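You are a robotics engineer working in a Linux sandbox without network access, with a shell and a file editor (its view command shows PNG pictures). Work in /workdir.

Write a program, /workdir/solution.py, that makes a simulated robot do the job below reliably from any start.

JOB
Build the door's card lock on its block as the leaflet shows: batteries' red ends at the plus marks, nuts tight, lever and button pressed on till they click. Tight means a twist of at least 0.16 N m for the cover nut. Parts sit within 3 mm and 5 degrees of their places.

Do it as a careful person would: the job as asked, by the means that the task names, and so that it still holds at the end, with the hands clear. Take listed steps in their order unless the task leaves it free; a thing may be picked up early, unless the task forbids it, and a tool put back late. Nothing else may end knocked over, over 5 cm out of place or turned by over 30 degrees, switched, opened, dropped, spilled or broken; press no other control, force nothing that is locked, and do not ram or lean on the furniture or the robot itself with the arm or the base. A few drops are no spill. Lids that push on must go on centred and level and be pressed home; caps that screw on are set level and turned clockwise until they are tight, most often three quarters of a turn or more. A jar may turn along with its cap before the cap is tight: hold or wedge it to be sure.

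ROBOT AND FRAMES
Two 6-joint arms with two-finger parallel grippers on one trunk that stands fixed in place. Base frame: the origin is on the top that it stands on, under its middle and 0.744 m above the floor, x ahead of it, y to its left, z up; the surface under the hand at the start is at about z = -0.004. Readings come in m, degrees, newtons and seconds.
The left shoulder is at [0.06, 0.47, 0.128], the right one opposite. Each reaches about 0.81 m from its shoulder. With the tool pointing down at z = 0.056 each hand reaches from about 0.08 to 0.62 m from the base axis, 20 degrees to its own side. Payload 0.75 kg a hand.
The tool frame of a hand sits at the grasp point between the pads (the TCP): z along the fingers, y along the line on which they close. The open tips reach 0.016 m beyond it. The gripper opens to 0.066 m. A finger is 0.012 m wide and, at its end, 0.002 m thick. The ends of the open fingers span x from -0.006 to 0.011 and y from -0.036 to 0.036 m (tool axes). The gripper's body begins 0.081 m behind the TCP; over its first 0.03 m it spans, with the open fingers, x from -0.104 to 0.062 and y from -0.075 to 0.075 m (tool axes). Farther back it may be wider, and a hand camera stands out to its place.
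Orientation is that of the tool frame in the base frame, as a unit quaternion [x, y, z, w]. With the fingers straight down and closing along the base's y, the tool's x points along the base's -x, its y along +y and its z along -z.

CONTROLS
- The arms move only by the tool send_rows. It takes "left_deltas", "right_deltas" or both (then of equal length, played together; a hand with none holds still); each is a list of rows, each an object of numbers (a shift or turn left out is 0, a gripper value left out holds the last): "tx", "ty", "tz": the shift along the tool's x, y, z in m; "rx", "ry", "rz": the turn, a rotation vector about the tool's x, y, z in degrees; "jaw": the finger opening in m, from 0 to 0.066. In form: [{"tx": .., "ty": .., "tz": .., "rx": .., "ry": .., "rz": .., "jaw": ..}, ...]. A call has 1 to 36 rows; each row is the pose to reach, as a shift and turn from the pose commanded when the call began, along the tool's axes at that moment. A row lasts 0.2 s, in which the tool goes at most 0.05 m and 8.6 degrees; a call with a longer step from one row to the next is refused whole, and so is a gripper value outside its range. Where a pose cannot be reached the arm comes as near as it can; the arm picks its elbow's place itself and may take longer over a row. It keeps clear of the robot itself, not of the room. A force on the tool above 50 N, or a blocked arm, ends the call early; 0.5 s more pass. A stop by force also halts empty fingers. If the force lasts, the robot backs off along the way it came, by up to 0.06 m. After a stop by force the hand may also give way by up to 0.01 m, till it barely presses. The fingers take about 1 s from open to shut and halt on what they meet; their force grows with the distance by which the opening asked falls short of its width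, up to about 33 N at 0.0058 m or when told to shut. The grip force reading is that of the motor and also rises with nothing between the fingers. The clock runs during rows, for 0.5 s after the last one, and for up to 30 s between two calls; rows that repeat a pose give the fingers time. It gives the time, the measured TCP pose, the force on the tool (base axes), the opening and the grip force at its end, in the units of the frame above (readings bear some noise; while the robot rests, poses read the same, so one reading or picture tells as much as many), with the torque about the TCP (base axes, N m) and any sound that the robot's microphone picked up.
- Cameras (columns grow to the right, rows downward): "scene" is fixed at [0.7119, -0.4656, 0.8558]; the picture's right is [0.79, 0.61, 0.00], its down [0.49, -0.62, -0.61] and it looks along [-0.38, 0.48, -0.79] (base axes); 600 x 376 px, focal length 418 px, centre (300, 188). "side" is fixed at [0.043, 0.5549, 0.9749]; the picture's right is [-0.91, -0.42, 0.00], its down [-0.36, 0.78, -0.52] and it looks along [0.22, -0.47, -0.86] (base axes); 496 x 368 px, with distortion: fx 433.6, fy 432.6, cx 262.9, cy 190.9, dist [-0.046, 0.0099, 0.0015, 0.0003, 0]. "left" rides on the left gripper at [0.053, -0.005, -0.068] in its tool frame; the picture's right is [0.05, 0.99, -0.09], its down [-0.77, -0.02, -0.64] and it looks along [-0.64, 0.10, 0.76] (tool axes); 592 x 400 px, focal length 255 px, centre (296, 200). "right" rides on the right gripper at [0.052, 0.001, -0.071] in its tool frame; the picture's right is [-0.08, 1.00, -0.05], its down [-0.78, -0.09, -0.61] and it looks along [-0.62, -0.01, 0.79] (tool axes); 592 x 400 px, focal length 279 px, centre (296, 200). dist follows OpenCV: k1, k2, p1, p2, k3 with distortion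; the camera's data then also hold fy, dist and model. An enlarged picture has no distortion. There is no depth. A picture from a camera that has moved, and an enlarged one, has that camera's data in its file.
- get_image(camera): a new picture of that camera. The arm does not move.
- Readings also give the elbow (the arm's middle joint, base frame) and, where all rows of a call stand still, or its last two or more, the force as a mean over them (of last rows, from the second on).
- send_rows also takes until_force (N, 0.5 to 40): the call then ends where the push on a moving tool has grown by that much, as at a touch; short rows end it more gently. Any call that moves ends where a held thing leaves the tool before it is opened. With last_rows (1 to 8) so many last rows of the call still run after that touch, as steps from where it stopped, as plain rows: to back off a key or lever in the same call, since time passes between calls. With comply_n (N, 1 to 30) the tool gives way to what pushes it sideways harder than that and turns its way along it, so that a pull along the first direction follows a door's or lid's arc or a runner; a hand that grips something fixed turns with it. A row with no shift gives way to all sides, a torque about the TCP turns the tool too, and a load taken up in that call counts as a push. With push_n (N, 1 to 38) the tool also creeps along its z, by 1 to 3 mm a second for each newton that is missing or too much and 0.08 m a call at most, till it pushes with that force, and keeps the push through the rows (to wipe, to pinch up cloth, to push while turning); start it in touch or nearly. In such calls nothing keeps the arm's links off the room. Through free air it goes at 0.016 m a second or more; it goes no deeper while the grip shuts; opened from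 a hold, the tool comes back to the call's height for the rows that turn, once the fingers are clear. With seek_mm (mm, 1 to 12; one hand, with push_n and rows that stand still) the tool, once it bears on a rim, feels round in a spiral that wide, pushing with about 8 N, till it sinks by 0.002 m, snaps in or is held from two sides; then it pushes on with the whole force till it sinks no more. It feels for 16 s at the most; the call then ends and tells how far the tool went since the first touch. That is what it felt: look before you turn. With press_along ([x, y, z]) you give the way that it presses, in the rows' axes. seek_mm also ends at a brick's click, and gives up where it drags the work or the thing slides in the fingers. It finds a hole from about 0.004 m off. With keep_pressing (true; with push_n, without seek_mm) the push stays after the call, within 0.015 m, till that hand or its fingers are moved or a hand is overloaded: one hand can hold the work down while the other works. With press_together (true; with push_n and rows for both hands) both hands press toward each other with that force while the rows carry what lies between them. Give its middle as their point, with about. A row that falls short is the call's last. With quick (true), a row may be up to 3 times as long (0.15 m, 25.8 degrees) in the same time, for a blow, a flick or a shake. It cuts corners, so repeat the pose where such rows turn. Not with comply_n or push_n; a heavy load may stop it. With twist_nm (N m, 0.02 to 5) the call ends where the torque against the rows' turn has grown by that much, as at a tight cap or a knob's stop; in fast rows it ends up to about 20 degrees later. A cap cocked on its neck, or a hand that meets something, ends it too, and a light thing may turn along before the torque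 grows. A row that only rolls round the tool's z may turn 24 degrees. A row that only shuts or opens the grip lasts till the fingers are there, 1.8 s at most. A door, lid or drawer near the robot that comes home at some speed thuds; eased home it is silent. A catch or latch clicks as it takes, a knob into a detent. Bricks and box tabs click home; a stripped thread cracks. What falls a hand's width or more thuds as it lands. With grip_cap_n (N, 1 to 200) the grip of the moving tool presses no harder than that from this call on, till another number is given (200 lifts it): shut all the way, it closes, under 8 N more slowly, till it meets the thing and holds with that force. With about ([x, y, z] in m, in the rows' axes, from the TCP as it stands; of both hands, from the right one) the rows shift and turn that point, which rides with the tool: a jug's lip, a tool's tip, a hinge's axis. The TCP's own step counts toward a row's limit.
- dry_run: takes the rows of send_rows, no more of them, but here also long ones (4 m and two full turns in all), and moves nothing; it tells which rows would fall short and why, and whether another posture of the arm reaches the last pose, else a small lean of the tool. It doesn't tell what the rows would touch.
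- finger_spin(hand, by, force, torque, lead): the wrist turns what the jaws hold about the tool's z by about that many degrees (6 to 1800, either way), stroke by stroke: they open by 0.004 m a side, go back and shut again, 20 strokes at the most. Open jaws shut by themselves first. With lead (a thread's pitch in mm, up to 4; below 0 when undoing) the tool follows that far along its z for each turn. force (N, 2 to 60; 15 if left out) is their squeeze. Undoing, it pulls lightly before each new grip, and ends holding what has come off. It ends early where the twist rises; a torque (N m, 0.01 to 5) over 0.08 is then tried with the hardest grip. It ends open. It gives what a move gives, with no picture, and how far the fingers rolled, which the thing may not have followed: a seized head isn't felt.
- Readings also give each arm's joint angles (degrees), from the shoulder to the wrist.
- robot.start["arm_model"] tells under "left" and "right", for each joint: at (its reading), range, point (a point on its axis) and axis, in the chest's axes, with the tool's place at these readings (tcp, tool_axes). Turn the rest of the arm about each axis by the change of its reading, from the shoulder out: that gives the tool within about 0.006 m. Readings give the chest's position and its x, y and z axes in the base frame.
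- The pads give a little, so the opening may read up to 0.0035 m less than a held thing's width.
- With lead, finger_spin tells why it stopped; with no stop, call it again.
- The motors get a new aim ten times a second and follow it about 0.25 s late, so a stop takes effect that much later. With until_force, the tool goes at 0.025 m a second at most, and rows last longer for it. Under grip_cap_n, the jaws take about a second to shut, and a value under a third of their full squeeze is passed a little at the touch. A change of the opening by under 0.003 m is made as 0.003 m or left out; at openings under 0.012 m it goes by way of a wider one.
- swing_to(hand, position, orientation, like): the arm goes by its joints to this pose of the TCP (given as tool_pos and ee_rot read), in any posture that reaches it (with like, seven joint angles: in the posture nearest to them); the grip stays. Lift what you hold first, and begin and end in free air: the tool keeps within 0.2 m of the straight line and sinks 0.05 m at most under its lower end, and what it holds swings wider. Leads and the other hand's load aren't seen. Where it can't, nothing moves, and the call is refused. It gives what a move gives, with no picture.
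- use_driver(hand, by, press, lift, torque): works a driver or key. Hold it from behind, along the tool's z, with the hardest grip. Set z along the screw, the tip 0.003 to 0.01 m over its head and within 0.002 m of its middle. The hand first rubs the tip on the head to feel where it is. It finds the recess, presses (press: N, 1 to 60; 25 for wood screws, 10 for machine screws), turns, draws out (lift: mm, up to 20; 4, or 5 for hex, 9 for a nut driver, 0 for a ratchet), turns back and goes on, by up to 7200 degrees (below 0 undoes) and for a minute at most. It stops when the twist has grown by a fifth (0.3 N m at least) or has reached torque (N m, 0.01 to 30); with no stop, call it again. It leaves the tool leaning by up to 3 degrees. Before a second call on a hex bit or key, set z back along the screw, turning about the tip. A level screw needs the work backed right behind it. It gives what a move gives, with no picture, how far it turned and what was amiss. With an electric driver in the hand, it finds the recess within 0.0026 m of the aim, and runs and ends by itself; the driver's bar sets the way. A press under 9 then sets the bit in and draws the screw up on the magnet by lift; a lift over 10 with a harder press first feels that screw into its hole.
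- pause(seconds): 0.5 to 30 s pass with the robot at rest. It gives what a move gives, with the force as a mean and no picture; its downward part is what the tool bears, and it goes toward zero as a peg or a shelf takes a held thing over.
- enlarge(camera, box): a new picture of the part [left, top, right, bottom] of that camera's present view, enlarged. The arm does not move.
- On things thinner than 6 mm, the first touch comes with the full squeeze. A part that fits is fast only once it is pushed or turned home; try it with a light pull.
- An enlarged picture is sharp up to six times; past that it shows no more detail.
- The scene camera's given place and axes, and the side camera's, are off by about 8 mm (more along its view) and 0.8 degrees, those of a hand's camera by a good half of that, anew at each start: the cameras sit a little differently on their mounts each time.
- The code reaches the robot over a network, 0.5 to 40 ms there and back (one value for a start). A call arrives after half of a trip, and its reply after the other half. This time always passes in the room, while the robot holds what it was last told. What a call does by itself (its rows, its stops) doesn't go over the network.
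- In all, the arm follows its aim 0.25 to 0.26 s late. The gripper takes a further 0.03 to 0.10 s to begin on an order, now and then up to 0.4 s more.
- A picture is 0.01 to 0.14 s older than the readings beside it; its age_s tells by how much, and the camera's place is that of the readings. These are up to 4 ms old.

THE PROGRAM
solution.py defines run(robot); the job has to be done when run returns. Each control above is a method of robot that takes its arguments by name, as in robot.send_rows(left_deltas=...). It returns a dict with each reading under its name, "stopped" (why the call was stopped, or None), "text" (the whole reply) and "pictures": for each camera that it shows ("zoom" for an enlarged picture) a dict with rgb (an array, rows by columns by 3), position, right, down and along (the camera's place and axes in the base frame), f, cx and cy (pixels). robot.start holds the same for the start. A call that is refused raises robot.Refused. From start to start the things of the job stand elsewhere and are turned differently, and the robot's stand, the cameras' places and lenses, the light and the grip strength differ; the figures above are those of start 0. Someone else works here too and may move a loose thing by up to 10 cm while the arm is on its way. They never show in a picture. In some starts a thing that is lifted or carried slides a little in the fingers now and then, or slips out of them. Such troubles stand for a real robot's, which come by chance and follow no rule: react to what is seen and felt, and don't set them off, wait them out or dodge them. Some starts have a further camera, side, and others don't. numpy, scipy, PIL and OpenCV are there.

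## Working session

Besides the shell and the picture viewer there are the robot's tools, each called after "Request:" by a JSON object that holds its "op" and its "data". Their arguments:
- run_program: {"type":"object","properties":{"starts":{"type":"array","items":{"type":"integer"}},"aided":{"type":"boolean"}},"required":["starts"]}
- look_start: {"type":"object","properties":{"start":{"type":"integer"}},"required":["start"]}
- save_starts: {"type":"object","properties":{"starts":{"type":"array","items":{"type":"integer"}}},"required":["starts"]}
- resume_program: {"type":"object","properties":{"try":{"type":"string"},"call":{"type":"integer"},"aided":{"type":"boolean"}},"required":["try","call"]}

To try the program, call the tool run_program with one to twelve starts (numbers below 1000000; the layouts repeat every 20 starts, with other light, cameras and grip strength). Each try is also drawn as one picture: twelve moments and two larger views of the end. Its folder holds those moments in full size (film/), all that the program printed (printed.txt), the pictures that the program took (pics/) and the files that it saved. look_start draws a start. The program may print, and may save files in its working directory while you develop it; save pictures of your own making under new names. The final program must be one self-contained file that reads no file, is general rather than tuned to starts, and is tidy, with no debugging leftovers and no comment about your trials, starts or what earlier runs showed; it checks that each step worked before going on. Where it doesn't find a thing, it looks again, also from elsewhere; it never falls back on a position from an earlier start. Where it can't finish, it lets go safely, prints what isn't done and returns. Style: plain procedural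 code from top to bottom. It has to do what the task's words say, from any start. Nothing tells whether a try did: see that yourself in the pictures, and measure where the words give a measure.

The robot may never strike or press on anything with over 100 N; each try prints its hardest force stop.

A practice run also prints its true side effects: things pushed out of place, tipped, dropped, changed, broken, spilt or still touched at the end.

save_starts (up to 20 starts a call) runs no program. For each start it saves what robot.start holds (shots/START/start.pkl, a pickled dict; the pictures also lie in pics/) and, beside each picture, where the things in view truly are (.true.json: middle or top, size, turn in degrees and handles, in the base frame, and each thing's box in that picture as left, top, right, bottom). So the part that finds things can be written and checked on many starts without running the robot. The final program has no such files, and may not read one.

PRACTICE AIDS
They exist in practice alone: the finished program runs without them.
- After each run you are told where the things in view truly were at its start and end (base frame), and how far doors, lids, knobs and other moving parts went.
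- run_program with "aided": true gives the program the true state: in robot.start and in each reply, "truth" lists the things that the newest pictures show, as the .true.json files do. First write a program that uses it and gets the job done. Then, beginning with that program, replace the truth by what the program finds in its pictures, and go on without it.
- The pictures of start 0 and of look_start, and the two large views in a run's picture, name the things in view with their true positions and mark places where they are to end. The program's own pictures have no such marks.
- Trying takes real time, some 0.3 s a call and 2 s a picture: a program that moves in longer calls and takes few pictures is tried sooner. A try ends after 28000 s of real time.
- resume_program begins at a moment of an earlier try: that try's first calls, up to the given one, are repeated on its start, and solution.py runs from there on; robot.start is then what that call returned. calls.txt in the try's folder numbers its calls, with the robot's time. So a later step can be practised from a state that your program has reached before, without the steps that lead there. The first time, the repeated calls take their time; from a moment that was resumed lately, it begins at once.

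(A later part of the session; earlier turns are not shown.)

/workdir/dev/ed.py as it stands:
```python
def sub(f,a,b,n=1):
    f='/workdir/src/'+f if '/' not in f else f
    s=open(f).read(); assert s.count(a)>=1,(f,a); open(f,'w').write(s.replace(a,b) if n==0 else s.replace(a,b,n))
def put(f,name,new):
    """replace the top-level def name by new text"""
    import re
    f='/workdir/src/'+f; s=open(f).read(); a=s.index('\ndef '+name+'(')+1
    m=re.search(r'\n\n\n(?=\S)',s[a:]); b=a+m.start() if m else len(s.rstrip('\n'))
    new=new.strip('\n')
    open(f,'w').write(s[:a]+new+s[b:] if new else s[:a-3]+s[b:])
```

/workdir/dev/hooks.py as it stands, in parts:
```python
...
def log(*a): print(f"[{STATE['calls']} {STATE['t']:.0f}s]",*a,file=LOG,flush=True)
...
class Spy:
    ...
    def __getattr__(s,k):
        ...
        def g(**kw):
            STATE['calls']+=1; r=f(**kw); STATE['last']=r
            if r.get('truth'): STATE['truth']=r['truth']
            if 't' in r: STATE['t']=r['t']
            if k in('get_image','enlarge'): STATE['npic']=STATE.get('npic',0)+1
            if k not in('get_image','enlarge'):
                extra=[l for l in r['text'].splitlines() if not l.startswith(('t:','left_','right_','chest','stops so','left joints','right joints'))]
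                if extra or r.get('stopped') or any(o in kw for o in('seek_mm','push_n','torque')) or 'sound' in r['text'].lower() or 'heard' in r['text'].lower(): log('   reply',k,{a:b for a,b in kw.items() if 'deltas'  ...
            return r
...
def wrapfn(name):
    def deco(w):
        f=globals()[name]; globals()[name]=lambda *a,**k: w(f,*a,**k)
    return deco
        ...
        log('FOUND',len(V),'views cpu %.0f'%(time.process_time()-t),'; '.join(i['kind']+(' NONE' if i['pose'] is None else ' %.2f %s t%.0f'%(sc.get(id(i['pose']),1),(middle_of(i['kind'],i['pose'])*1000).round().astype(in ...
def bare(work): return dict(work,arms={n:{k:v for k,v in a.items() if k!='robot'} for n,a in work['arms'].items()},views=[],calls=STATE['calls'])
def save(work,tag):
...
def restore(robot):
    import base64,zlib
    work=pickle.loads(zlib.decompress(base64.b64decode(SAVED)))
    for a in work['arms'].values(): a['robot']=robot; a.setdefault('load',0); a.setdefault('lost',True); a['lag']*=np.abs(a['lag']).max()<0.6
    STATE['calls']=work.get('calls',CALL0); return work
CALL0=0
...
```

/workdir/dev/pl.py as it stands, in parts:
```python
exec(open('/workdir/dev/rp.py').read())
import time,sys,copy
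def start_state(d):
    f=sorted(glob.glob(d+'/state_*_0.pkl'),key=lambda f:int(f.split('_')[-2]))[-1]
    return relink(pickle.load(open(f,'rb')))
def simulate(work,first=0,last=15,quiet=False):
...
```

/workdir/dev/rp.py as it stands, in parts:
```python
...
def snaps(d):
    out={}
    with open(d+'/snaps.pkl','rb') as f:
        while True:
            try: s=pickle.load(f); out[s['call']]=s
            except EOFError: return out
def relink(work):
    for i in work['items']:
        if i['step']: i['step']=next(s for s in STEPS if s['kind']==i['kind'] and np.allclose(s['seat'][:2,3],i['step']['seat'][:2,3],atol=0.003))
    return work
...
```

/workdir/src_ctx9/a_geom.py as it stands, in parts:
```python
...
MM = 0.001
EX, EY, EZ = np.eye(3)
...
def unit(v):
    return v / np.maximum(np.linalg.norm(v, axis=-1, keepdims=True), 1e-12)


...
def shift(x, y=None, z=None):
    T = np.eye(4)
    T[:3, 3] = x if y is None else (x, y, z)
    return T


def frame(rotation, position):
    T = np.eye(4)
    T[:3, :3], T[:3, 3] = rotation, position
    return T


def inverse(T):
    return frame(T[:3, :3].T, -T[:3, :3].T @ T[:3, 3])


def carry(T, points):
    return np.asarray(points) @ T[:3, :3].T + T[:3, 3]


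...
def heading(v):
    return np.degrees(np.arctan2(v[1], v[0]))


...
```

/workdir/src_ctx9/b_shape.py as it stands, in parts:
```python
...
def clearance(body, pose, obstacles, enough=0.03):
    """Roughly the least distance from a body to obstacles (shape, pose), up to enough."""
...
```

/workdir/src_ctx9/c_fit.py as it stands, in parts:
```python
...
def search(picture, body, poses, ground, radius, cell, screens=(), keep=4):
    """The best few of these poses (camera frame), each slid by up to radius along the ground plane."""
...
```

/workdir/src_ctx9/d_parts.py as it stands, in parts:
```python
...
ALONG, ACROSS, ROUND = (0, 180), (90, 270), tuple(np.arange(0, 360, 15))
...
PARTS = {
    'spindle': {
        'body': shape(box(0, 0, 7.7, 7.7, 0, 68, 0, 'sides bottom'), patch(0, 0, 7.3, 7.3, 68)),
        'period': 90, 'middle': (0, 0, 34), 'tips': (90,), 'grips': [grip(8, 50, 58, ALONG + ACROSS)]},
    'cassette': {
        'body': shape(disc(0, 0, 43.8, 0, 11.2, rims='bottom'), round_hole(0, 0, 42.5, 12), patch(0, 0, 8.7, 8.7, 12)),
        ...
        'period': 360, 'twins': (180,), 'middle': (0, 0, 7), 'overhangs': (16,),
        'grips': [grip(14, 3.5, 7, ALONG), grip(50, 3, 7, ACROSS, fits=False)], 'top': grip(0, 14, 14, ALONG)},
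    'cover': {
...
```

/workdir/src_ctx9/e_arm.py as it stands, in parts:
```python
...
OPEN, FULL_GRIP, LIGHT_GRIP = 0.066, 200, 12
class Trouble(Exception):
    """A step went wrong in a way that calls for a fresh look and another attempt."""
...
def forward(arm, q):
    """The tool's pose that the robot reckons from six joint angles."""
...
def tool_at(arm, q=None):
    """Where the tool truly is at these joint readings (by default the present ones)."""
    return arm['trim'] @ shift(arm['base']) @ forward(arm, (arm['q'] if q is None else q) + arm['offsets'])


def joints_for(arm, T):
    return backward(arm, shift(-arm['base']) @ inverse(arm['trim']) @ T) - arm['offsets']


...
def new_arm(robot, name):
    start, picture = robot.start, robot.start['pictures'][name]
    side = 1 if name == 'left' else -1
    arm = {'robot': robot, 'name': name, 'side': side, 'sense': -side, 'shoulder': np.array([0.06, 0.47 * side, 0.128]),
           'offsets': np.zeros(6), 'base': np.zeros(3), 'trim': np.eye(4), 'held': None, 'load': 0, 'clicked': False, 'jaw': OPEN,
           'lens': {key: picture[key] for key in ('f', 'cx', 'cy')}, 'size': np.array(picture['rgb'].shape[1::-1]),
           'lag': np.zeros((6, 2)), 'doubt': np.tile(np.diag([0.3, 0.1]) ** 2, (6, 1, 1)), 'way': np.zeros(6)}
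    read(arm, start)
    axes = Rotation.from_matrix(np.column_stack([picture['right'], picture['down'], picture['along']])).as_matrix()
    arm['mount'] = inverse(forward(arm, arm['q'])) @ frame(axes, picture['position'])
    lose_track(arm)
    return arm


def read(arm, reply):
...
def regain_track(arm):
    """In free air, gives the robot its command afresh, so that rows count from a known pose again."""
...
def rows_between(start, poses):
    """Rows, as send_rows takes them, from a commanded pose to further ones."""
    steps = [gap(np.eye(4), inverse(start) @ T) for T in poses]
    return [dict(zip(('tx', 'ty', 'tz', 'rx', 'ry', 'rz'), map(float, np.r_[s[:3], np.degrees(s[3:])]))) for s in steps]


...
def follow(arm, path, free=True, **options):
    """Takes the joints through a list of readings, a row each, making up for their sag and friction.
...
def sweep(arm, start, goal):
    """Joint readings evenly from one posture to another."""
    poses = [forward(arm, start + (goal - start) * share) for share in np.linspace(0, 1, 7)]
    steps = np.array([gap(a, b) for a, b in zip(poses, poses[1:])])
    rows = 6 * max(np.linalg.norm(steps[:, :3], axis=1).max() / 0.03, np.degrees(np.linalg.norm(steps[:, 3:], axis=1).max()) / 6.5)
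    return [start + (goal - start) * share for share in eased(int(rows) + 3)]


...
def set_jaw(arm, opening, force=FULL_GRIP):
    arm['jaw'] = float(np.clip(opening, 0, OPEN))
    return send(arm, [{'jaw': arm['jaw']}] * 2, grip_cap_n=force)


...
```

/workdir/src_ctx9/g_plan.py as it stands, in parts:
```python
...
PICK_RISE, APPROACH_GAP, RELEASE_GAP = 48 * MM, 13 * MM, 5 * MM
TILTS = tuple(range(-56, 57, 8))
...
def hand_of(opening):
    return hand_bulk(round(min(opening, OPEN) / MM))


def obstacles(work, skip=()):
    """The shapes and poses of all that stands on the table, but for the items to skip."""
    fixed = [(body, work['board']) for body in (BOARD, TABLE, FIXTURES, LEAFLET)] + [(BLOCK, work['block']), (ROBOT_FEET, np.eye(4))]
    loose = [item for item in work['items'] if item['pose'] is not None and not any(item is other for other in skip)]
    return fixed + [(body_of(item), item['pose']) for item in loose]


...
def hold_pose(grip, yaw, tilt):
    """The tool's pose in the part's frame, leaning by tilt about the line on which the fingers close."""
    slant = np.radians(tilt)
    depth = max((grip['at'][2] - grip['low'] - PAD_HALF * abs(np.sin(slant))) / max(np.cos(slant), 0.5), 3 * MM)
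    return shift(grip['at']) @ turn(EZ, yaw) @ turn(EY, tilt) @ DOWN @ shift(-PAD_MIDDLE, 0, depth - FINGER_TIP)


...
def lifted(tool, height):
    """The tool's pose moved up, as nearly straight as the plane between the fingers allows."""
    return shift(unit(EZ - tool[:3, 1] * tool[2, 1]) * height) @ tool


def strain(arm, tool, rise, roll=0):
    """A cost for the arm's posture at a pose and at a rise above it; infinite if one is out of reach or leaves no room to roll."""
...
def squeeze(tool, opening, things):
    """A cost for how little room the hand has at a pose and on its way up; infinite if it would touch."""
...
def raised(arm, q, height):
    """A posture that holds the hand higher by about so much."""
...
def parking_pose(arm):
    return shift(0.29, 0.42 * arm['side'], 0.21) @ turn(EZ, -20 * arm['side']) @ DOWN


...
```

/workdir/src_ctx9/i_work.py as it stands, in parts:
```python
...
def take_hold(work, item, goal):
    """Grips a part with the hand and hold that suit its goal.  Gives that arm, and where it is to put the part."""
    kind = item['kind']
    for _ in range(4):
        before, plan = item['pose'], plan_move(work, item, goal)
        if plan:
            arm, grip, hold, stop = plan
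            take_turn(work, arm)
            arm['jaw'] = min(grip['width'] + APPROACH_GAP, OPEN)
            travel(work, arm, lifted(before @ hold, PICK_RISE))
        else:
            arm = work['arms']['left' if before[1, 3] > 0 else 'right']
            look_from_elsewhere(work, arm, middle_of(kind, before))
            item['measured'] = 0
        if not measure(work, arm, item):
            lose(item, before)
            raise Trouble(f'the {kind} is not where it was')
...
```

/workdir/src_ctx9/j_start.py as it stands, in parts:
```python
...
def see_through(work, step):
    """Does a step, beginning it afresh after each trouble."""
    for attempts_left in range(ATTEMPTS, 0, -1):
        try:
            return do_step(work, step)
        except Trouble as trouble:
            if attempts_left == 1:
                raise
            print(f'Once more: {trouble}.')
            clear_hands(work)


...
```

```bash
cd /workdir && sed -i "s|f='/workdir/src/'+f if '/' not in f else f|f='/workdir/src/'+f.replace('.py','')+'.py' if '/' not in f else f|; s|f='/workdir/src/'+f; s=open|f='/workdir/src/'+f.replace('.py','')+'.py'; s=open|" dev/ed.py && sed -i 's/sum(near(/sum(close_to(/; s/def near(/def close_to(/; s/and near(before/and close_to(before/' /tmp/e.py && python3 /tmp/e.py && cat > /tmp/e.py <<'E'
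exec(open('/workdir/dev/ed.py').read())
sub('/workdir/dev/rp.py',"def relink(work):\n","""class Stub:
    def __init__(s,arm): s.arm=arm; s.n=0
    def dry_run(s,**k):
        rows=list(k.values())[0]; r=rows[-1]; s.n+=1
        T=shift(-s.arm['shoulder']*(1,1,0))@forward(s.arm,s.arm['command'])@frame(Rotation.from_rotvec([r['rx'],r['ry'],r['rz']],degrees=True).as_matrix(),(r['tx'],r['ty'],r['tz']))
        a=np.array([[21,55,-56,145],[-8,45,-67,162],[156,-30,-99,46],[-176,-59,-95,66],[2,34,-13,153.]]); W=carry(T,np.vstack([a[:,:3],a[:,:3]*(1,-1,1)])/1000)*1000
        return {'text':'row %d (x)'%len(rows) if (np.hypot(W[:,0],W[:,1])+.318*W[:,2]-np.tile(a[:,3],2)).min()<5 else 'ok'}
def relink(work):
    work.setdefault('failed holds',[])
    for a in work['arms'].values(): a['robot']=Stub(a)
""")
sub('/workdir/dev/hooks.py',"if k not in('get_image','enlarge'):\n","if k not in('get_image','enlarge','dry_run'):\n")
sub('/workdir/dev/hooks.py',"    STATE['calls']=work.get","    work.setdefault('failed holds',[]); work.setdefault('holds',[])\n    STATE['calls']=work.get")
open('/workdir/dev/hooks.py','a').write('''@wrapfn('set_jaw')
def _(f,arm,o,*a):
    r=f(arm,o,*a)
    if 'work' in STATE: log('  jaw %.1f -> %.1f'%(o*1000,arm['opening']*1000),'tips %.1f'%((tip_height(tool_at(arm))-STATE['work']['block'][2,3])*1000),'F',arm['force'])
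    return r
''')
E
python3 /tmp/e.py; (python3 dev/pl.py runs/038_start7* runs/038_start8[0-3] > /tmp/p1.txt &  python3 dev/pl.py runs/038_start8[4-9] runs/038_start96 > /tmp/p2.txt; wait); cat /tmp/p1.txt /tmp/p2.txt
```

```text
78 spin:L1 cass:L1 bush:R3 whee:L1 moto:L2 circ:L4 hold:R0 batt:R1 batt:R0 batt:NONE[ 504. -170.] cove:R0 nut:R0 nut:L0 leve:L3 butt:R2 55s
79 spin:L0 cass:L0 bush:L1 whee:L0 moto:L0 circ:L1 hold:R0 batt:R0 batt:R0 batt:R0 cove:L0 nut:R0 nut:R0L0 leve:L0 butt:R0L0 13s
80 spin:L0 cass:L0 bush:L0 whee:L0 moto:L0 circ:L0L1 hold:R0 batt:R1 batt:R0 batt:R0 cove:L0 nut:R0 nut:R1R7L0 leve:L0 butt:R0L0 54s
81 spin:L0 cass:L1 bush:L0 whee:L0 moto:L0 circ:L1 hold:R0 batt:R1 batt:R0 batt:R0 cove:L0 nut:R0 nut:R0L0 leve:L0 butt:R0L0 13s
82 spin:L1 cass:L1 bush:L0 whee:L1 moto:L2 circ:L4 hold:R0 batt:R1eR0 batt:R0 batt:R0 cove:R0 nut:R0 nut:R0L0 leve:L3 butt:R2 32s
83 spin:L0 cass:L0 bush:L0 whee:L0 moto:L0 circ:L1 hold:R1 batt:R0 batt:R0 batt:R0 cove:L1 nut:R0 nut:R0L0 leve:L1 butt:R0L0 9s
84 spin:L1 cass:L0 bush:R7 whee:L0 moto:L1 circ:L2 hold:R0 batt:R0 batt:R0 batt:R0 cove:R0R2 nut:R0 nut:L0 leve:L2 butt:R7 19s
85 spin:L0 cass:L0 bush:L5 whee:L0 moto:L1 circ:NONE[206. 477.] hold:R1 batt:R1 batt:R1 batt:R1 cove:L0 nut:R1 nut:L0 leve:NONE[221. 377.] butt:R0L0 95s
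86 spin:L0 cass:L0 bush:L0 whee:L0 moto:L0 circ:L1 hold:R0 batt:R0 batt:R0 batt:R0 cove:L1 nut:R0 nut:R0L0 leve:L0 butt:R0R8 28s
87 spin:L0 cass:L0 bush:L0 whee:L0 moto:L0 circ:L0L1 hold:R0 batt:R2 batt:R0 batt:R0 cove:L1 nut:R0 nut:R0L0 leve:L0 butt:R6 14s
89 spin:L0 cass:L0 bush:R0L0 whee:L0 moto:L0 circ:L1 hold:R1 batt:NONE[509. -80.] batt:R3 batt:R11R1 cove:L3 nut:R1 nut:L0 leve:L0 butt:R0L0 52s
96 spin:L0 cass:L0 bush:R4 whee:L0 moto:L1 circ:R3 hold:R0 batt:R0 batt:R0 batt:R5 cove:R1 nut:L0R0 nut:R0L0 leve:L0 butt:R4 20s
```

```bash
cd /workdir && cat > dev/t1.py <<'E'
exec(open('/workdir/dev/pl.py').read().split("if __name__")[0])
import collections
def why(work,item,tilts=TILTS):
    things=obstacles(work,[item]); names=['board','table','fix','leaf','block','feet']+[i['kind'] for i in work['items'] if i is not item and i['pose'] is not None]
    for grip in PARTS[item['kind']]['grips']:
        for yaw in grip['yaws']:
            for arm in work['arms'].values():
                row=[]
                for tilt in tilts:
                    T=item['pose']@hold_pose(grip,yaw,tilt); s=strain(arm,T,PICK_RISE)
                    if s==np.inf: row.append('-'); continue
                    hand=hand_of(grip['width']+APPROACH_GAP); c=[min(clearance(hand,lifted(T,h),[t],0.007)+(0.001 if h==0 else 0) for h in (0,.006,.02,.045,.08)) for t in things]
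                    row.append('%s%.0f'%(names[np.argmin(c)][:4],min(c)*1000) if min(c)<0.0005 else 'BAR' if barred(arm,T) else 'ok')
                if set(row)!={'-'}: print(' w%.0f yaw %d %s'%(grip['width']*1000,yaw,arm['name'][0]),' '.join(row))
if __name__=='__main__':
  for d,n,xy in (('78',7,(504,-170)),('89',7,(509,-80)),('85',5,(206,477)),('85',13,(221,377))):
    work=start_state('runs/038_start'+d); simulate(work,99,n)
    item=min(work['items'],key=lambda i:np.linalg.norm(i['pose'][:2,3]*1000-xy)); print(d,item['kind'],'in block',(inverse(work['block'])@item['pose'])[:3,3]*1000,heading((inverse(work['block'])@item['pose'])[:3,0])); why(work,item)
E
python3 dev/t1.py
```

```text
78 battery in block [130.13  86.51 -45.96] 160.85699365699227
 w14 yaw 0 r bloc-13 bloc-14 bloc-14 bloc-11 bloc-9 bloc-6 bloc-4 bloc-3 leaf-2 - - - - - -
 w14 yaw 180 r - - - - - - bloc-2 bloc-3 bloc-5 bloc-7 bloc-10 bloc-13 bloc-14 bloc-13 tabl-19
 w50 yaw 90 r - - - - - leaf-14 leaf-1 bloc-0 bloc-5 bloc-6 bloc-9 bloc-13 bloc-20 bloc-24 bloc-24
 w50 yaw 270 r bloc-22 bloc-22 bloc-19 bloc-11 bloc-7 bloc-6 bloc-2 leaf-20 leaf-24 leaf-26 - - - - -
89 battery in block [156.07  78.25 -46.01] -175.99568579025026
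 w14 yaw 0 l - - - - - - - - - - - - - bloc-20 bloc-22
 w14 yaw 0 r boar-3 bloc-4 bloc-5 bloc-5 bloc-5 bloc-6 - - - - - - - - -
 w14 yaw 180 l bloc-21 bloc-18 - - - - - - - - - - - - -
 w14 yaw 180 r - - - - - - - - bloc-6 bloc-5 bloc-5 bloc-5 bloc-5 boar-5 tabl-19
 w50 yaw 90 r - - - - - - - - bloc-4 bloc-7 bloc-11 bloc-15 bloc-19 bloc-21 bloc-24
 w50 yaw 270 r bloc-22 bloc-22 bloc-19 bloc-12 bloc-8 bloc-6 bloc-0 - - - - - - - -
85 circuit in block [-369.57 -195.71  -45.61] 149.08800505191635
 w22 yaw 0 l feet-20 feet-16 feet-16 feet-15 feet-8 feet-0 BAR BAR BAR BAR BAR BAR BAR BAR tabl-17
 w22 yaw 180 l - BAR BAR BAR BAR BAR BAR BAR BAR feet-4 feet-11 feet-15 feet-16 feet-16 feet-25
 w18 yaw 90 l - BAR BAR BAR BAR BAR BAR feet-2 feet-2 feet-2 feet-6 feet-12 - - -
 w18 yaw 270 l - - - feet-7 BAR BAR BAR BAR BAR BAR BAR BAR BAR boar-4 tabl-14
85 lever in block [-269.77 -178.7   -35.11] 35.93203173263719
 w22 yaw 90 l - tabl-2 BAR BAR BAR BAR BAR BAR BAR BAR BAR BAR BAR BAR BAR
 w22 yaw 270 l BAR BAR BAR BAR BAR BAR BAR BAR BAR BAR BAR tabl-8 tabl-20 tabl-20 tabl-20
```

```bash
cd /workdir && cat dev/build.py | head -30; cat > dev/x9.py <<'E'
def run(robot):
    work=restore(robot); arm=work['arms']['left']; fresh=new_arm(robot,'left')
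    arm.update({k:fresh[k] for k in ('q','command','way')})
    follow(arm,sweep(arm,arm['q'],joints_for(arm,parking_pose(arm)))); regain_track(arm)
    for real,jaw in ((0.066,None),(0.066,0.03),(0.03,None)):
      set_jaw(arm,real); print('real',real,'row',jaw)
      for kind in ('circuit','lever'):
        item=next(i for i in work['items'] if i['kind']==kind)
        for grip in PARTS[kind]['grips']:
            for yaw in grip['yaws']:
                out=[]
                for tilt in TILTS:
                    T=item['pose']@hold_pose(grip,yaw,tilt); d=unit((arm['shoulder']-T[:3,3])*(1,1,0))
                    far=joints_for(arm,shift(-d*0.1+0.0*EZ)@T); q=joints_for(arm,shift(d*0.05)@T)
                    rows=rows_between(forward(arm,arm['command']),[forward(arm,s) for s in [*np.linspace(arm['command'],far,12)[1:],q]])
                    if jaw: rows=[dict(r,jaw=jaw) for r in rows]
                    t=robot.dry_run(left_deltas=rows)['text']; m=re.search(r'\(row (\d+): ([^;]*); short by ([\d.]+)',t)
                    out.append('>50' if not m else '?' if m[1]!='12' else '%.0f%s'%(50-float(m[3])*1000,'' if 'body' in m[2] else 'j'))
                print(kind,yaw,' '.join(out))
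E
python3 dev/build.py dev/hooks.py dev/x9.py $(ls runs/038_start85/state_203_5.pkl)
```

```text
import sys,glob,base64,zlib
s='\n'.join(open(f).read() for f in sorted(glob.glob('/workdir/src/*.py')))
for f in sys.argv[1:]:
    if f.endswith('.pkl'): s+='\nSAVED=%r\n'%base64.b64encode(zlib.compress(open(f,'rb').read()))
    elif '=' in f: s+='\n'+f+'\n'
    else: s+='\n'+open(f).read()
open('/workdir/solution.py','w').write(s); compile(s,'solution.py','exec'); print(len(s.splitlines()),'lines')
2231 lines
```

Request:
{"op": "run_program", "data": {"starts": [85]}}

```text
start 85: the program ran to its end; ended at 16 s after 275 calls; force stops 0; side effects: none; picture: runs/040_start85/film.png
truly, at the start (base frame, m): square spindle middle [0.447, 0.348, 0.038], turned 7.0 degrees; spring cassette middle [0.399, 0.474, 0.01], turned -90.0 degrees; clutch wheel middle [0.35, 0.352, 0.01], turned -31.0 degrees; bolt bush middle [0.294, -0.179, 0.01], turned -94.0 degrees; lock motor middle [0.442, 0.389, 0.014], turned -136.0 degrees; reader circuit middle [0.204, 0.482, 0.012], turned 58.0 degrees; battery holder middle [0.243, -0.258, 0.011], turned -41.0 degrees; lock battery middle [0.216, -0.096, 0.01], turned 104.0 degrees; lock battery middle [0.225, -0.182, 0.01], turned 94.0 degrees; lock battery middle [0.475, -0.147, 0.01], turned 132.0 degrees; lock cover middle [0.232, 0.127, 0.025], turned 89.0 degrees; cover nut middle [0.475, 0.441, 0.012], turned 114.0 degrees; cover nut middle [0.267, -0.103, 0.012], turned 96.0 degrees; bolt button middle [0.314, -0.25, 0.015], turned -128.0 degrees; lock lever middle [0.184, 0.358, 0.013], turned -55.0 degrees; lock block middle [0.393, 0.109, 0.046], turned -91.0 degrees
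truly, at the end (base frame, m): square spindle middle [0.447, 0.348, 0.038], turned 7.0 degrees; spring cassette middle [0.399, 0.474, 0.01], turned -90.0 degrees; clutch wheel middle [0.35, 0.352, 0.01], turned -31.0 degrees; bolt bush middle [0.294, -0.179, 0.01], turned -94.0 degrees; lock motor middle [0.442, 0.389, 0.014], turned -136.0 degrees; reader circuit middle [0.204, 0.482, 0.012], turned 58.0 degrees; battery holder middle [0.243, -0.258, 0.011], turned -41.0 degrees; lock battery middle [0.216, -0.096, 0.01], turned 104.0 degrees; lock battery middle [0.225, -0.182, 0.01], turned 94.0 degrees; lock battery middle [0.475, -0.147, 0.01], turned 132.0 degrees; lock cover middle [0.232, 0.127, 0.025], turned 89.0 degrees; cover nut middle [0.475, 0.441, 0.012], turned 114.0 degrees; cover nut middle [0.267, -0.103, 0.012], turned 96.0 degrees; bolt button middle [0.314, -0.25, 0.015], turned -128.0 degrees; lock lever middle [0.184, 0.358, 0.013], turned -55.0 degrees; lock block middle [0.393, 0.109, 0.046], turned -91.0 degrees
real 0.066 row None
circuit 0 -73 -67 -51 -31 -29 -33 -33 -31 -26 -21 -15 -8 -7 -6 -4
circuit 180 -6 -7 -8 -13 -19 -24 -32 -34 -36 -32 -34 -48 -61 -73 -73
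circuit 90 16 17 14 10 2 -8 -17 -27 -36 -45 -81 -88 -89 -96 ?
circuit 270 -96 -85 -77 -66 -53 -40 -31 -20 -13 -4 7 14 17 19 20
lever 90 4 -3 -3 -6 3 5 4 2 -2 3 4 6 7 9 11
lever 270 6 4 2 0 -3 -4 -4 -2 1 3 -8 -5 -3 4 5
real 0.066 row 0.03
circuit 0 -73 -67 -51 -31 -29 -33 -33 -31 -26 -21 -15 -8 -7 -6 -4
circuit 180 -6 -7 -8 -13 -19 -24 -32 -34 -36 -32 -34 -48 -61 -73 -73
circuit 90 16 17 14 10 2 -8 -17 -27 -36 -45 -81 -88 -89 -96 ?
circuit 270 -96 -85 -77 -66 -53 -40 -31 -20 -13 -4 7 14 17 19 20
lever 90 4 -3 -3 -6 3 5 4 2 -2 3 4 6 7 9 11
lever 270 6 4 2 0 -3 -4 -4 -2 1 3 -8 -5 -3 4 5
real 0.03 row None
circuit 0 -73 -67 -51 -19 -13 -16 -17 -14 -12 -8 -4 2 5 7 7
circuit 180 7 5 3 -1 -6 -12 -15 -18 -19 -15 -21 -48 -61 -73 -73
circuit 90 29 29 26 20 13 7 -3 -13 -23 -35 -81 -88 -89 -96 ?
circuit 270 -96 -85 -77 -66 -53 -26 -15 -6 2 10 17 25 31 32 35
lever 90 4 -3 -3 -6 6 25 22 21 20 19 21 21 22 23 25
lever 270 20 17 16 16 16 16 18 19 21 13 -8 -5 -3 4 5
```

```bash
cd /workdir && cat > /tmp/e.py <<'E'
exec(open('/workdir/dev/ed.py').read())
put('g_plan','barred','''def barred(arm, tool, opening):
    """Whether the robot would keep the hand from coming so near to its own shoulder.  A dry run tells, for the opening that the fingers have."""
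    q = joints_for(arm, shift(7 * MM * unit(arm['shoulder'] * (1, 1, 0) - tool[:3, 3])) @ tool)
    if q[2] < 130:
        return False
    if not arm['held'] and abs(arm['opening'] - min(opening, OPEN)) > 6 * MM:
        set_jaw(arm, opening)
    way = [*np.linspace(arm['command'], raised(arm, q, 0.12), 12)[1:], q]
    rows = rows_between(forward(arm, arm['command']), [forward(arm, stop) for stop in way])
    return f' {len(rows)} (' in arm['robot'].dry_run(**{arm['name'] + '_deltas': rows})['text']
''')
sub('g_plan',"barred(arm, tool) else (7 - room / MM) ** 2 / 8\n",'''barred(arm, tool, opening) else (7 - room / MM) ** 2 / 8


def approach(arm, tool, width, things):
    """The cost of coming round a part of this width, and the opening for it: a narrower one where there is no room for the usual."""
    for spare, cost in ((APPROACH_GAP, 0), (APPROACH_GAP / 2, 3)):
        cost += squeeze(arm, tool, width + spare, things)
        if cost < np.inf:
            break
    return cost, min(width + spare, OPEN)
''')
sub('g_plan',"(squeeze(arm, start @ hold, grip['width'] + APPROACH_GAP, things) if","(approach(arm, start @ hold, grip['width'], things)[0] if")
sub('i_work',"arm['jaw'] = min(grip['width'] + APPROACH_GAP, OPEN)","arm['jaw'] = approach(arm, before @ hold, grip['width'], obstacles(work, [item]))[1]")
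sub('d_parts',"""        'grips': [grip(14, 3.5, 7, ALONG), grip(50, 3, 7, ACROSS, fits=False)], 'top': grip(0, 14, 14, ALONG)},""","""        'grips': [grip(14, 3.5, 7, ALONG), grip(50, 3, 7, ACROSS, fits=False), *[grip(14, 2.5, 7, ALONG, x, fits=False) for x in (-18, 18)]],
        'top': grip(0, 14, 14, ALONG)},""")
sub('/workdir/dev/rp.py',"W=carry(T,","a[[0,1,4],1]-=(66-s.arm['opening']*1000)*np.array([.3,.4,.5]); W=carry(T,")
sub('/workdir/dev/rp.py',"def relink(work):\n","def set_jaw(arm,o,*a): arm['opening']=arm['jaw']=min(o,OPEN); arm['robot'].j=getattr(arm['robot'],'j',0)+1\ndef relink(work):\n")
sub('/workdir/dev/pl.py',"    return out\n","    return out+[str([(a['robot'].n,getattr(a['robot'],'j',0)) for a in work['arms'].values()])]\n")
E
python3 /tmp/e.py; (python3 dev/pl.py runs/038_start78 runs/038_start8[05] runs/033_start69 > /tmp/p1.txt &  python3 dev/pl.py runs/038_start8[679] runs/033_start77 > /tmp/p2.txt; wait); cat /tmp/p1.txt /tmp/p2.txt
```

```text
78 spin:L1 cass:L1 bush:R3 whee:L1 moto:L2 circ:L4 hold:R0 batt:R1 batt:R0 batt:R6R0 cove:R0 nut:R0 nut:L0 leve:L3 butt:R2 [(38, 2), (231, 45)] 65s
80 spin:L0 cass:L0 bush:L0 whee:L0 moto:L0 circ:L0L1 hold:R0 batt:R1 batt:R0 batt:R0 cove:L0 nut:R0 nut:R1R7L0 leve:L0 butt:R0L0 [(45, 18), (331, 69)] 48s
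85 spin:L0 cass:L0 bush:L5 whee:L0 moto:L1 circ:L5L1 hold:R1 batt:R1 batt:R1 batt:R1 cove:L0 nut:R1 nut:L0 leve:L1 butt:R0L0 [(1232, 484), (18, 2)] 54s
69 spin:L0 cass:L0 bush:R0L0 whee:L0 moto:L0 circ:L1 hold:R1 batt:R5 batt:R4eR1 batt:R5 cove:L3 nut:L1R7R1 nut:R0L0 leve:L0 butt:R0L0 [(333, 68), (85, 21)] 68s
86 spin:L0 cass:L0 bush:L0 whee:L0 moto:L0 circ:L1 hold:R0 batt:R0 batt:R0 batt:R0 cove:L1 nut:R0 nut:R0L0 leve:L0 butt:R9L0 [(18, 1), (109, 83)] 16s
87 spin:L0 cass:L0 bush:L0 whee:L0 moto:L0 circ:L0L1 hold:R0 batt:R2 batt:R0 batt:R0 cove:L1 nut:R0 nut:R0L0 leve:L0 butt:R6 [(58, 31), (52, 4)] 17s
89 spin:L0 cass:L0 bush:R0L0 whee:L0 moto:L0 circ:L1 hold:R1 batt:R6R1 batt:R3 batt:R9R1 cove:L3 nut:R1 nut:L0 leve:L0 butt:R0L0 [(38, 4), (166, 35)] 66s
77 spin:L0 cass:L0 bush:L0 whee:L0 moto:R0 circ:L2 hold:R0 batt:R0 batt:R0 batt:R2eR0 cove:R1 nut:R0 nut:R0L0 leve:L1 butt:R4 [(32, 3), (178, 52)] 44s
```

```bash
cd /workdir && cat > /tmp/e.py <<'E'
exec(open('/workdir/dev/ed.py').read())
put('g_plan','barred','''def barred(arm, tool, opening):
    """Whether the robot would keep the hand from coming so near to its own shoulder.

    A dry run tells.  It goes by the opening that the fingers have, so the pose is tried farther in by what they are yet to open."""
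    if joints_for(arm, tool)[2] < 128:
        return False
    if not arm['held'] and arm['opening'] > 36 * MM:
        set_jaw(arm, 30 * MM)
    inward = unit(arm['shoulder'] * (1, 1, 0) - tool[:3, 3])
    wider = np.sign(inward @ tool[:3, 1]) * max(min(opening, OPEN) - arm['opening'], 0) / 2
    q = joints_for(arm, shift(7 * MM * inward) @ tool @ shift(0, wider, 0))
    key = tuple(np.round(2 * q))
    if key not in arm['barred']:
        way = [*np.linspace(arm['command'], raised(arm, q, 0.12), 12)[1:], q]
        rows = rows_between(forward(arm, arm['command']), [forward(arm, stop) for stop in way])
        arm['barred'][key] = f' {len(rows)} (' in arm['robot'].dry_run(**{arm['name'] + '_deltas': rows})['text']
    return arm['barred'][key]
''')
sub('e_arm',"'jaw': OPEN,\n","'jaw': OPEN, 'barred': {},\n")
sub('/workdir/dev/rp.py',"a['robot']=Stub(a)","a['robot']=Stub(a); a['barred']={}")
sub('/workdir/dev/hooks.py',"a.setdefault('load',0);","a.setdefault('load',0); a.setdefault('barred',{});")
sub('/workdir/dev/hooks.py',"if k!='robot'}","if k not in('robot','barred')}")
sub('j_start',"        except Trouble as trouble:\n            if attempts_left","        except (Trouble, work['robot'].Refused) as trouble:\n            if attempts_left")
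E
python3 /tmp/e.py; sed -n '/^def send/,/^def drive/p' src/e_arm.py; grep -n "Refused\|arm\['robot'\]" src/*.py | cut -c1-140
```

```text
def send(arm, rows, **options):
    try:
        reply = read(arm, arm['robot'].send_rows(**{arm['name'] + '_deltas': rows}, **options))
    except arm['robot'].Refused as refusal:
        raise Trouble(f'a move was refused ({refusal})')
    return dict(reply, stopped='out of reach') if 'out of reach' in reply['text'] and not reply['stopped'] else reply


def drive(arm, aims, **options):
src/e_arm.py:115:        read(arm, arm['robot'].swing_to(hand=arm['name'], position=pose[:3, 3].tolist(), like=np.insert(arm['q'], 2, 0).tol
src/e_arm.py:118:    except arm['robot'].Refused:
src/e_arm.py:141:        reply = read(arm, arm['robot'].send_rows(**{arm['name'] + '_deltas': rows}, **options))
src/e_arm.py:142:    except arm['robot'].Refused as refusal:
src/f_look.py:16:    robot, name, size = arm['robot'], arm['name'], arm['size']
src/f_look.py:37:    left, right = (arm['robot'].enlarge(camera=arm['name'], box=[x, 0, x + width, height])['pictures']['zoom'] for x in (0,
src/g_plan.py:87:        arm['barred'][key] = f' {len(rows)} (' in arm['robot'].dry_run(**{arm['name'] + '_deltas': rows})['text']
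src/i_work.py:142:        arm['robot'].pause(seconds=wait)
src/j_start.py:57:        except (Trouble, work['robot'].Refused) as trouble:
```

```bash
cd /workdir && cat > /tmp/e.py <<'E'
exec(open('/workdir/dev/ed.py').read())
sub('j_start',"except (Trouble, work['robot'].Refused) as trouble","except Trouble as trouble")
put('e_arm','send','''def ask(arm, control, **options):
    try:
        return getattr(arm['robot'], control)(**options)
    except arm['robot'].Refused as refusal:
        raise Trouble(f'the robot refused a call ({refusal})')


def send(arm, rows, **options):
    """Sends rows.  One that falls short counts as a stop."""
    reply = read(arm, ask(arm, 'send_rows', **{arm['name'] + '_deltas': rows}, **options))
    return dict(reply, stopped=reply['stopped'] or 'out of reach') if 'out of reach' in reply['text'] else reply
''')
sub('g_plan',"arm['robot'].dry_run(**{","ask(arm, 'dry_run', **{")
E
python3 /tmp/e.py; sed -n 1,45p src/f_look.py;  python3 dev/pl.py runs/038_start85; python3 dev/build.py dev/hooks.py dev/x6.py ATTEMPTS=5
```

```text
# ---------------------------------------------------------------- looking through the hand cameras

def camera_at(arm):
    return tool_at(arm) @ arm['mount']


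def view_pose(arm, spot, yaw, tilt, roll, far):
    """The tool's pose that has a spot at a distance in the part of the camera's view that the fingers leave free."""
    facing = turn(EZ, yaw) @ turn(EX, roll) @ turn(EY, tilt) @ DOWN
    return shift(spot - carry(facing @ arm['mount'], unit(np.array([0, -0.38, 1])) * far)) @ facing


def snap(arm, points=None, most=6.0):
    """A picture from the hand's camera; given points (base frame), enlarged to the part of the view that holds them."""
    robot, name, size = arm['robot'], arm['name'], arm['size']
    if points is None:
        return prepare(robot.get_image(camera=name)['pictures'][name])
    lens = {'f': arm['lens']['f'], 'centre': np.array([arm['lens']['cx'], arm['lens']['cy']])}
    at = np.clip(project(lens, carry(inverse(camera_at(arm)), points)), 0, size)
    half = size / 2 * np.clip((np.ptp(at, axis=0) / size).max(), 1 / most, 0.95)
    middle = np.clip((at.min(0) + at.max(0)) / 2, half, size - half)
    return prepare(robot.enlarge(camera=name, box=[float(v) for v in (*(middle - half), *(middle + half))])['pictures']['zoom'])


def side_by_side(left, right):
    """Two adjoining pictures as one, with the brighter one dimmed to match the other."""
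    a, b = left[:, -2:].astype(float), right[:, :2].astype(float)
    usable = (np.maximum(a, b) < 245) & (np.minimum(a, b) > 20)
    gain = np.median(a[usable] / b[usable]) if usable.any() else 1
    return np.hstack([left * min(1 / gain, 1), right * min(gain, 1)]).astype(np.uint8)


def panorama(arm):
    """The half of the camera's view that the fingers leave free, at twice the size."""
    width, height = (int(v) // 2 for v in arm['size'])
    left, right = (arm['robot'].enlarge(camera=arm['name'], box=[x, 0, x + width, height])['pictures']['zoom'] for x in (0, width))
    return prepare(dict(left, rgb=side_by_side(left['rgb'], right['rgb'])))


def around(points, margin):
    """The points, each pushed out by a margin along all three axes."""
    return (np.reshape(points, (-1, 1, 3)) + np.vstack([np.eye(3), -np.eye(3)]) * margin).reshape(-1, 3)


85 spin:L0 cass:L0 bush:L5 whee:L0 moto:L1 circ:L9L1 hold:R1 batt:R1 batt:R1 batt:R1 cove:L0 nut:R1 nut:L0 leve:L1 butt:R0L0 [(335, 1), (14, 1)] 62s
2241 lines
```

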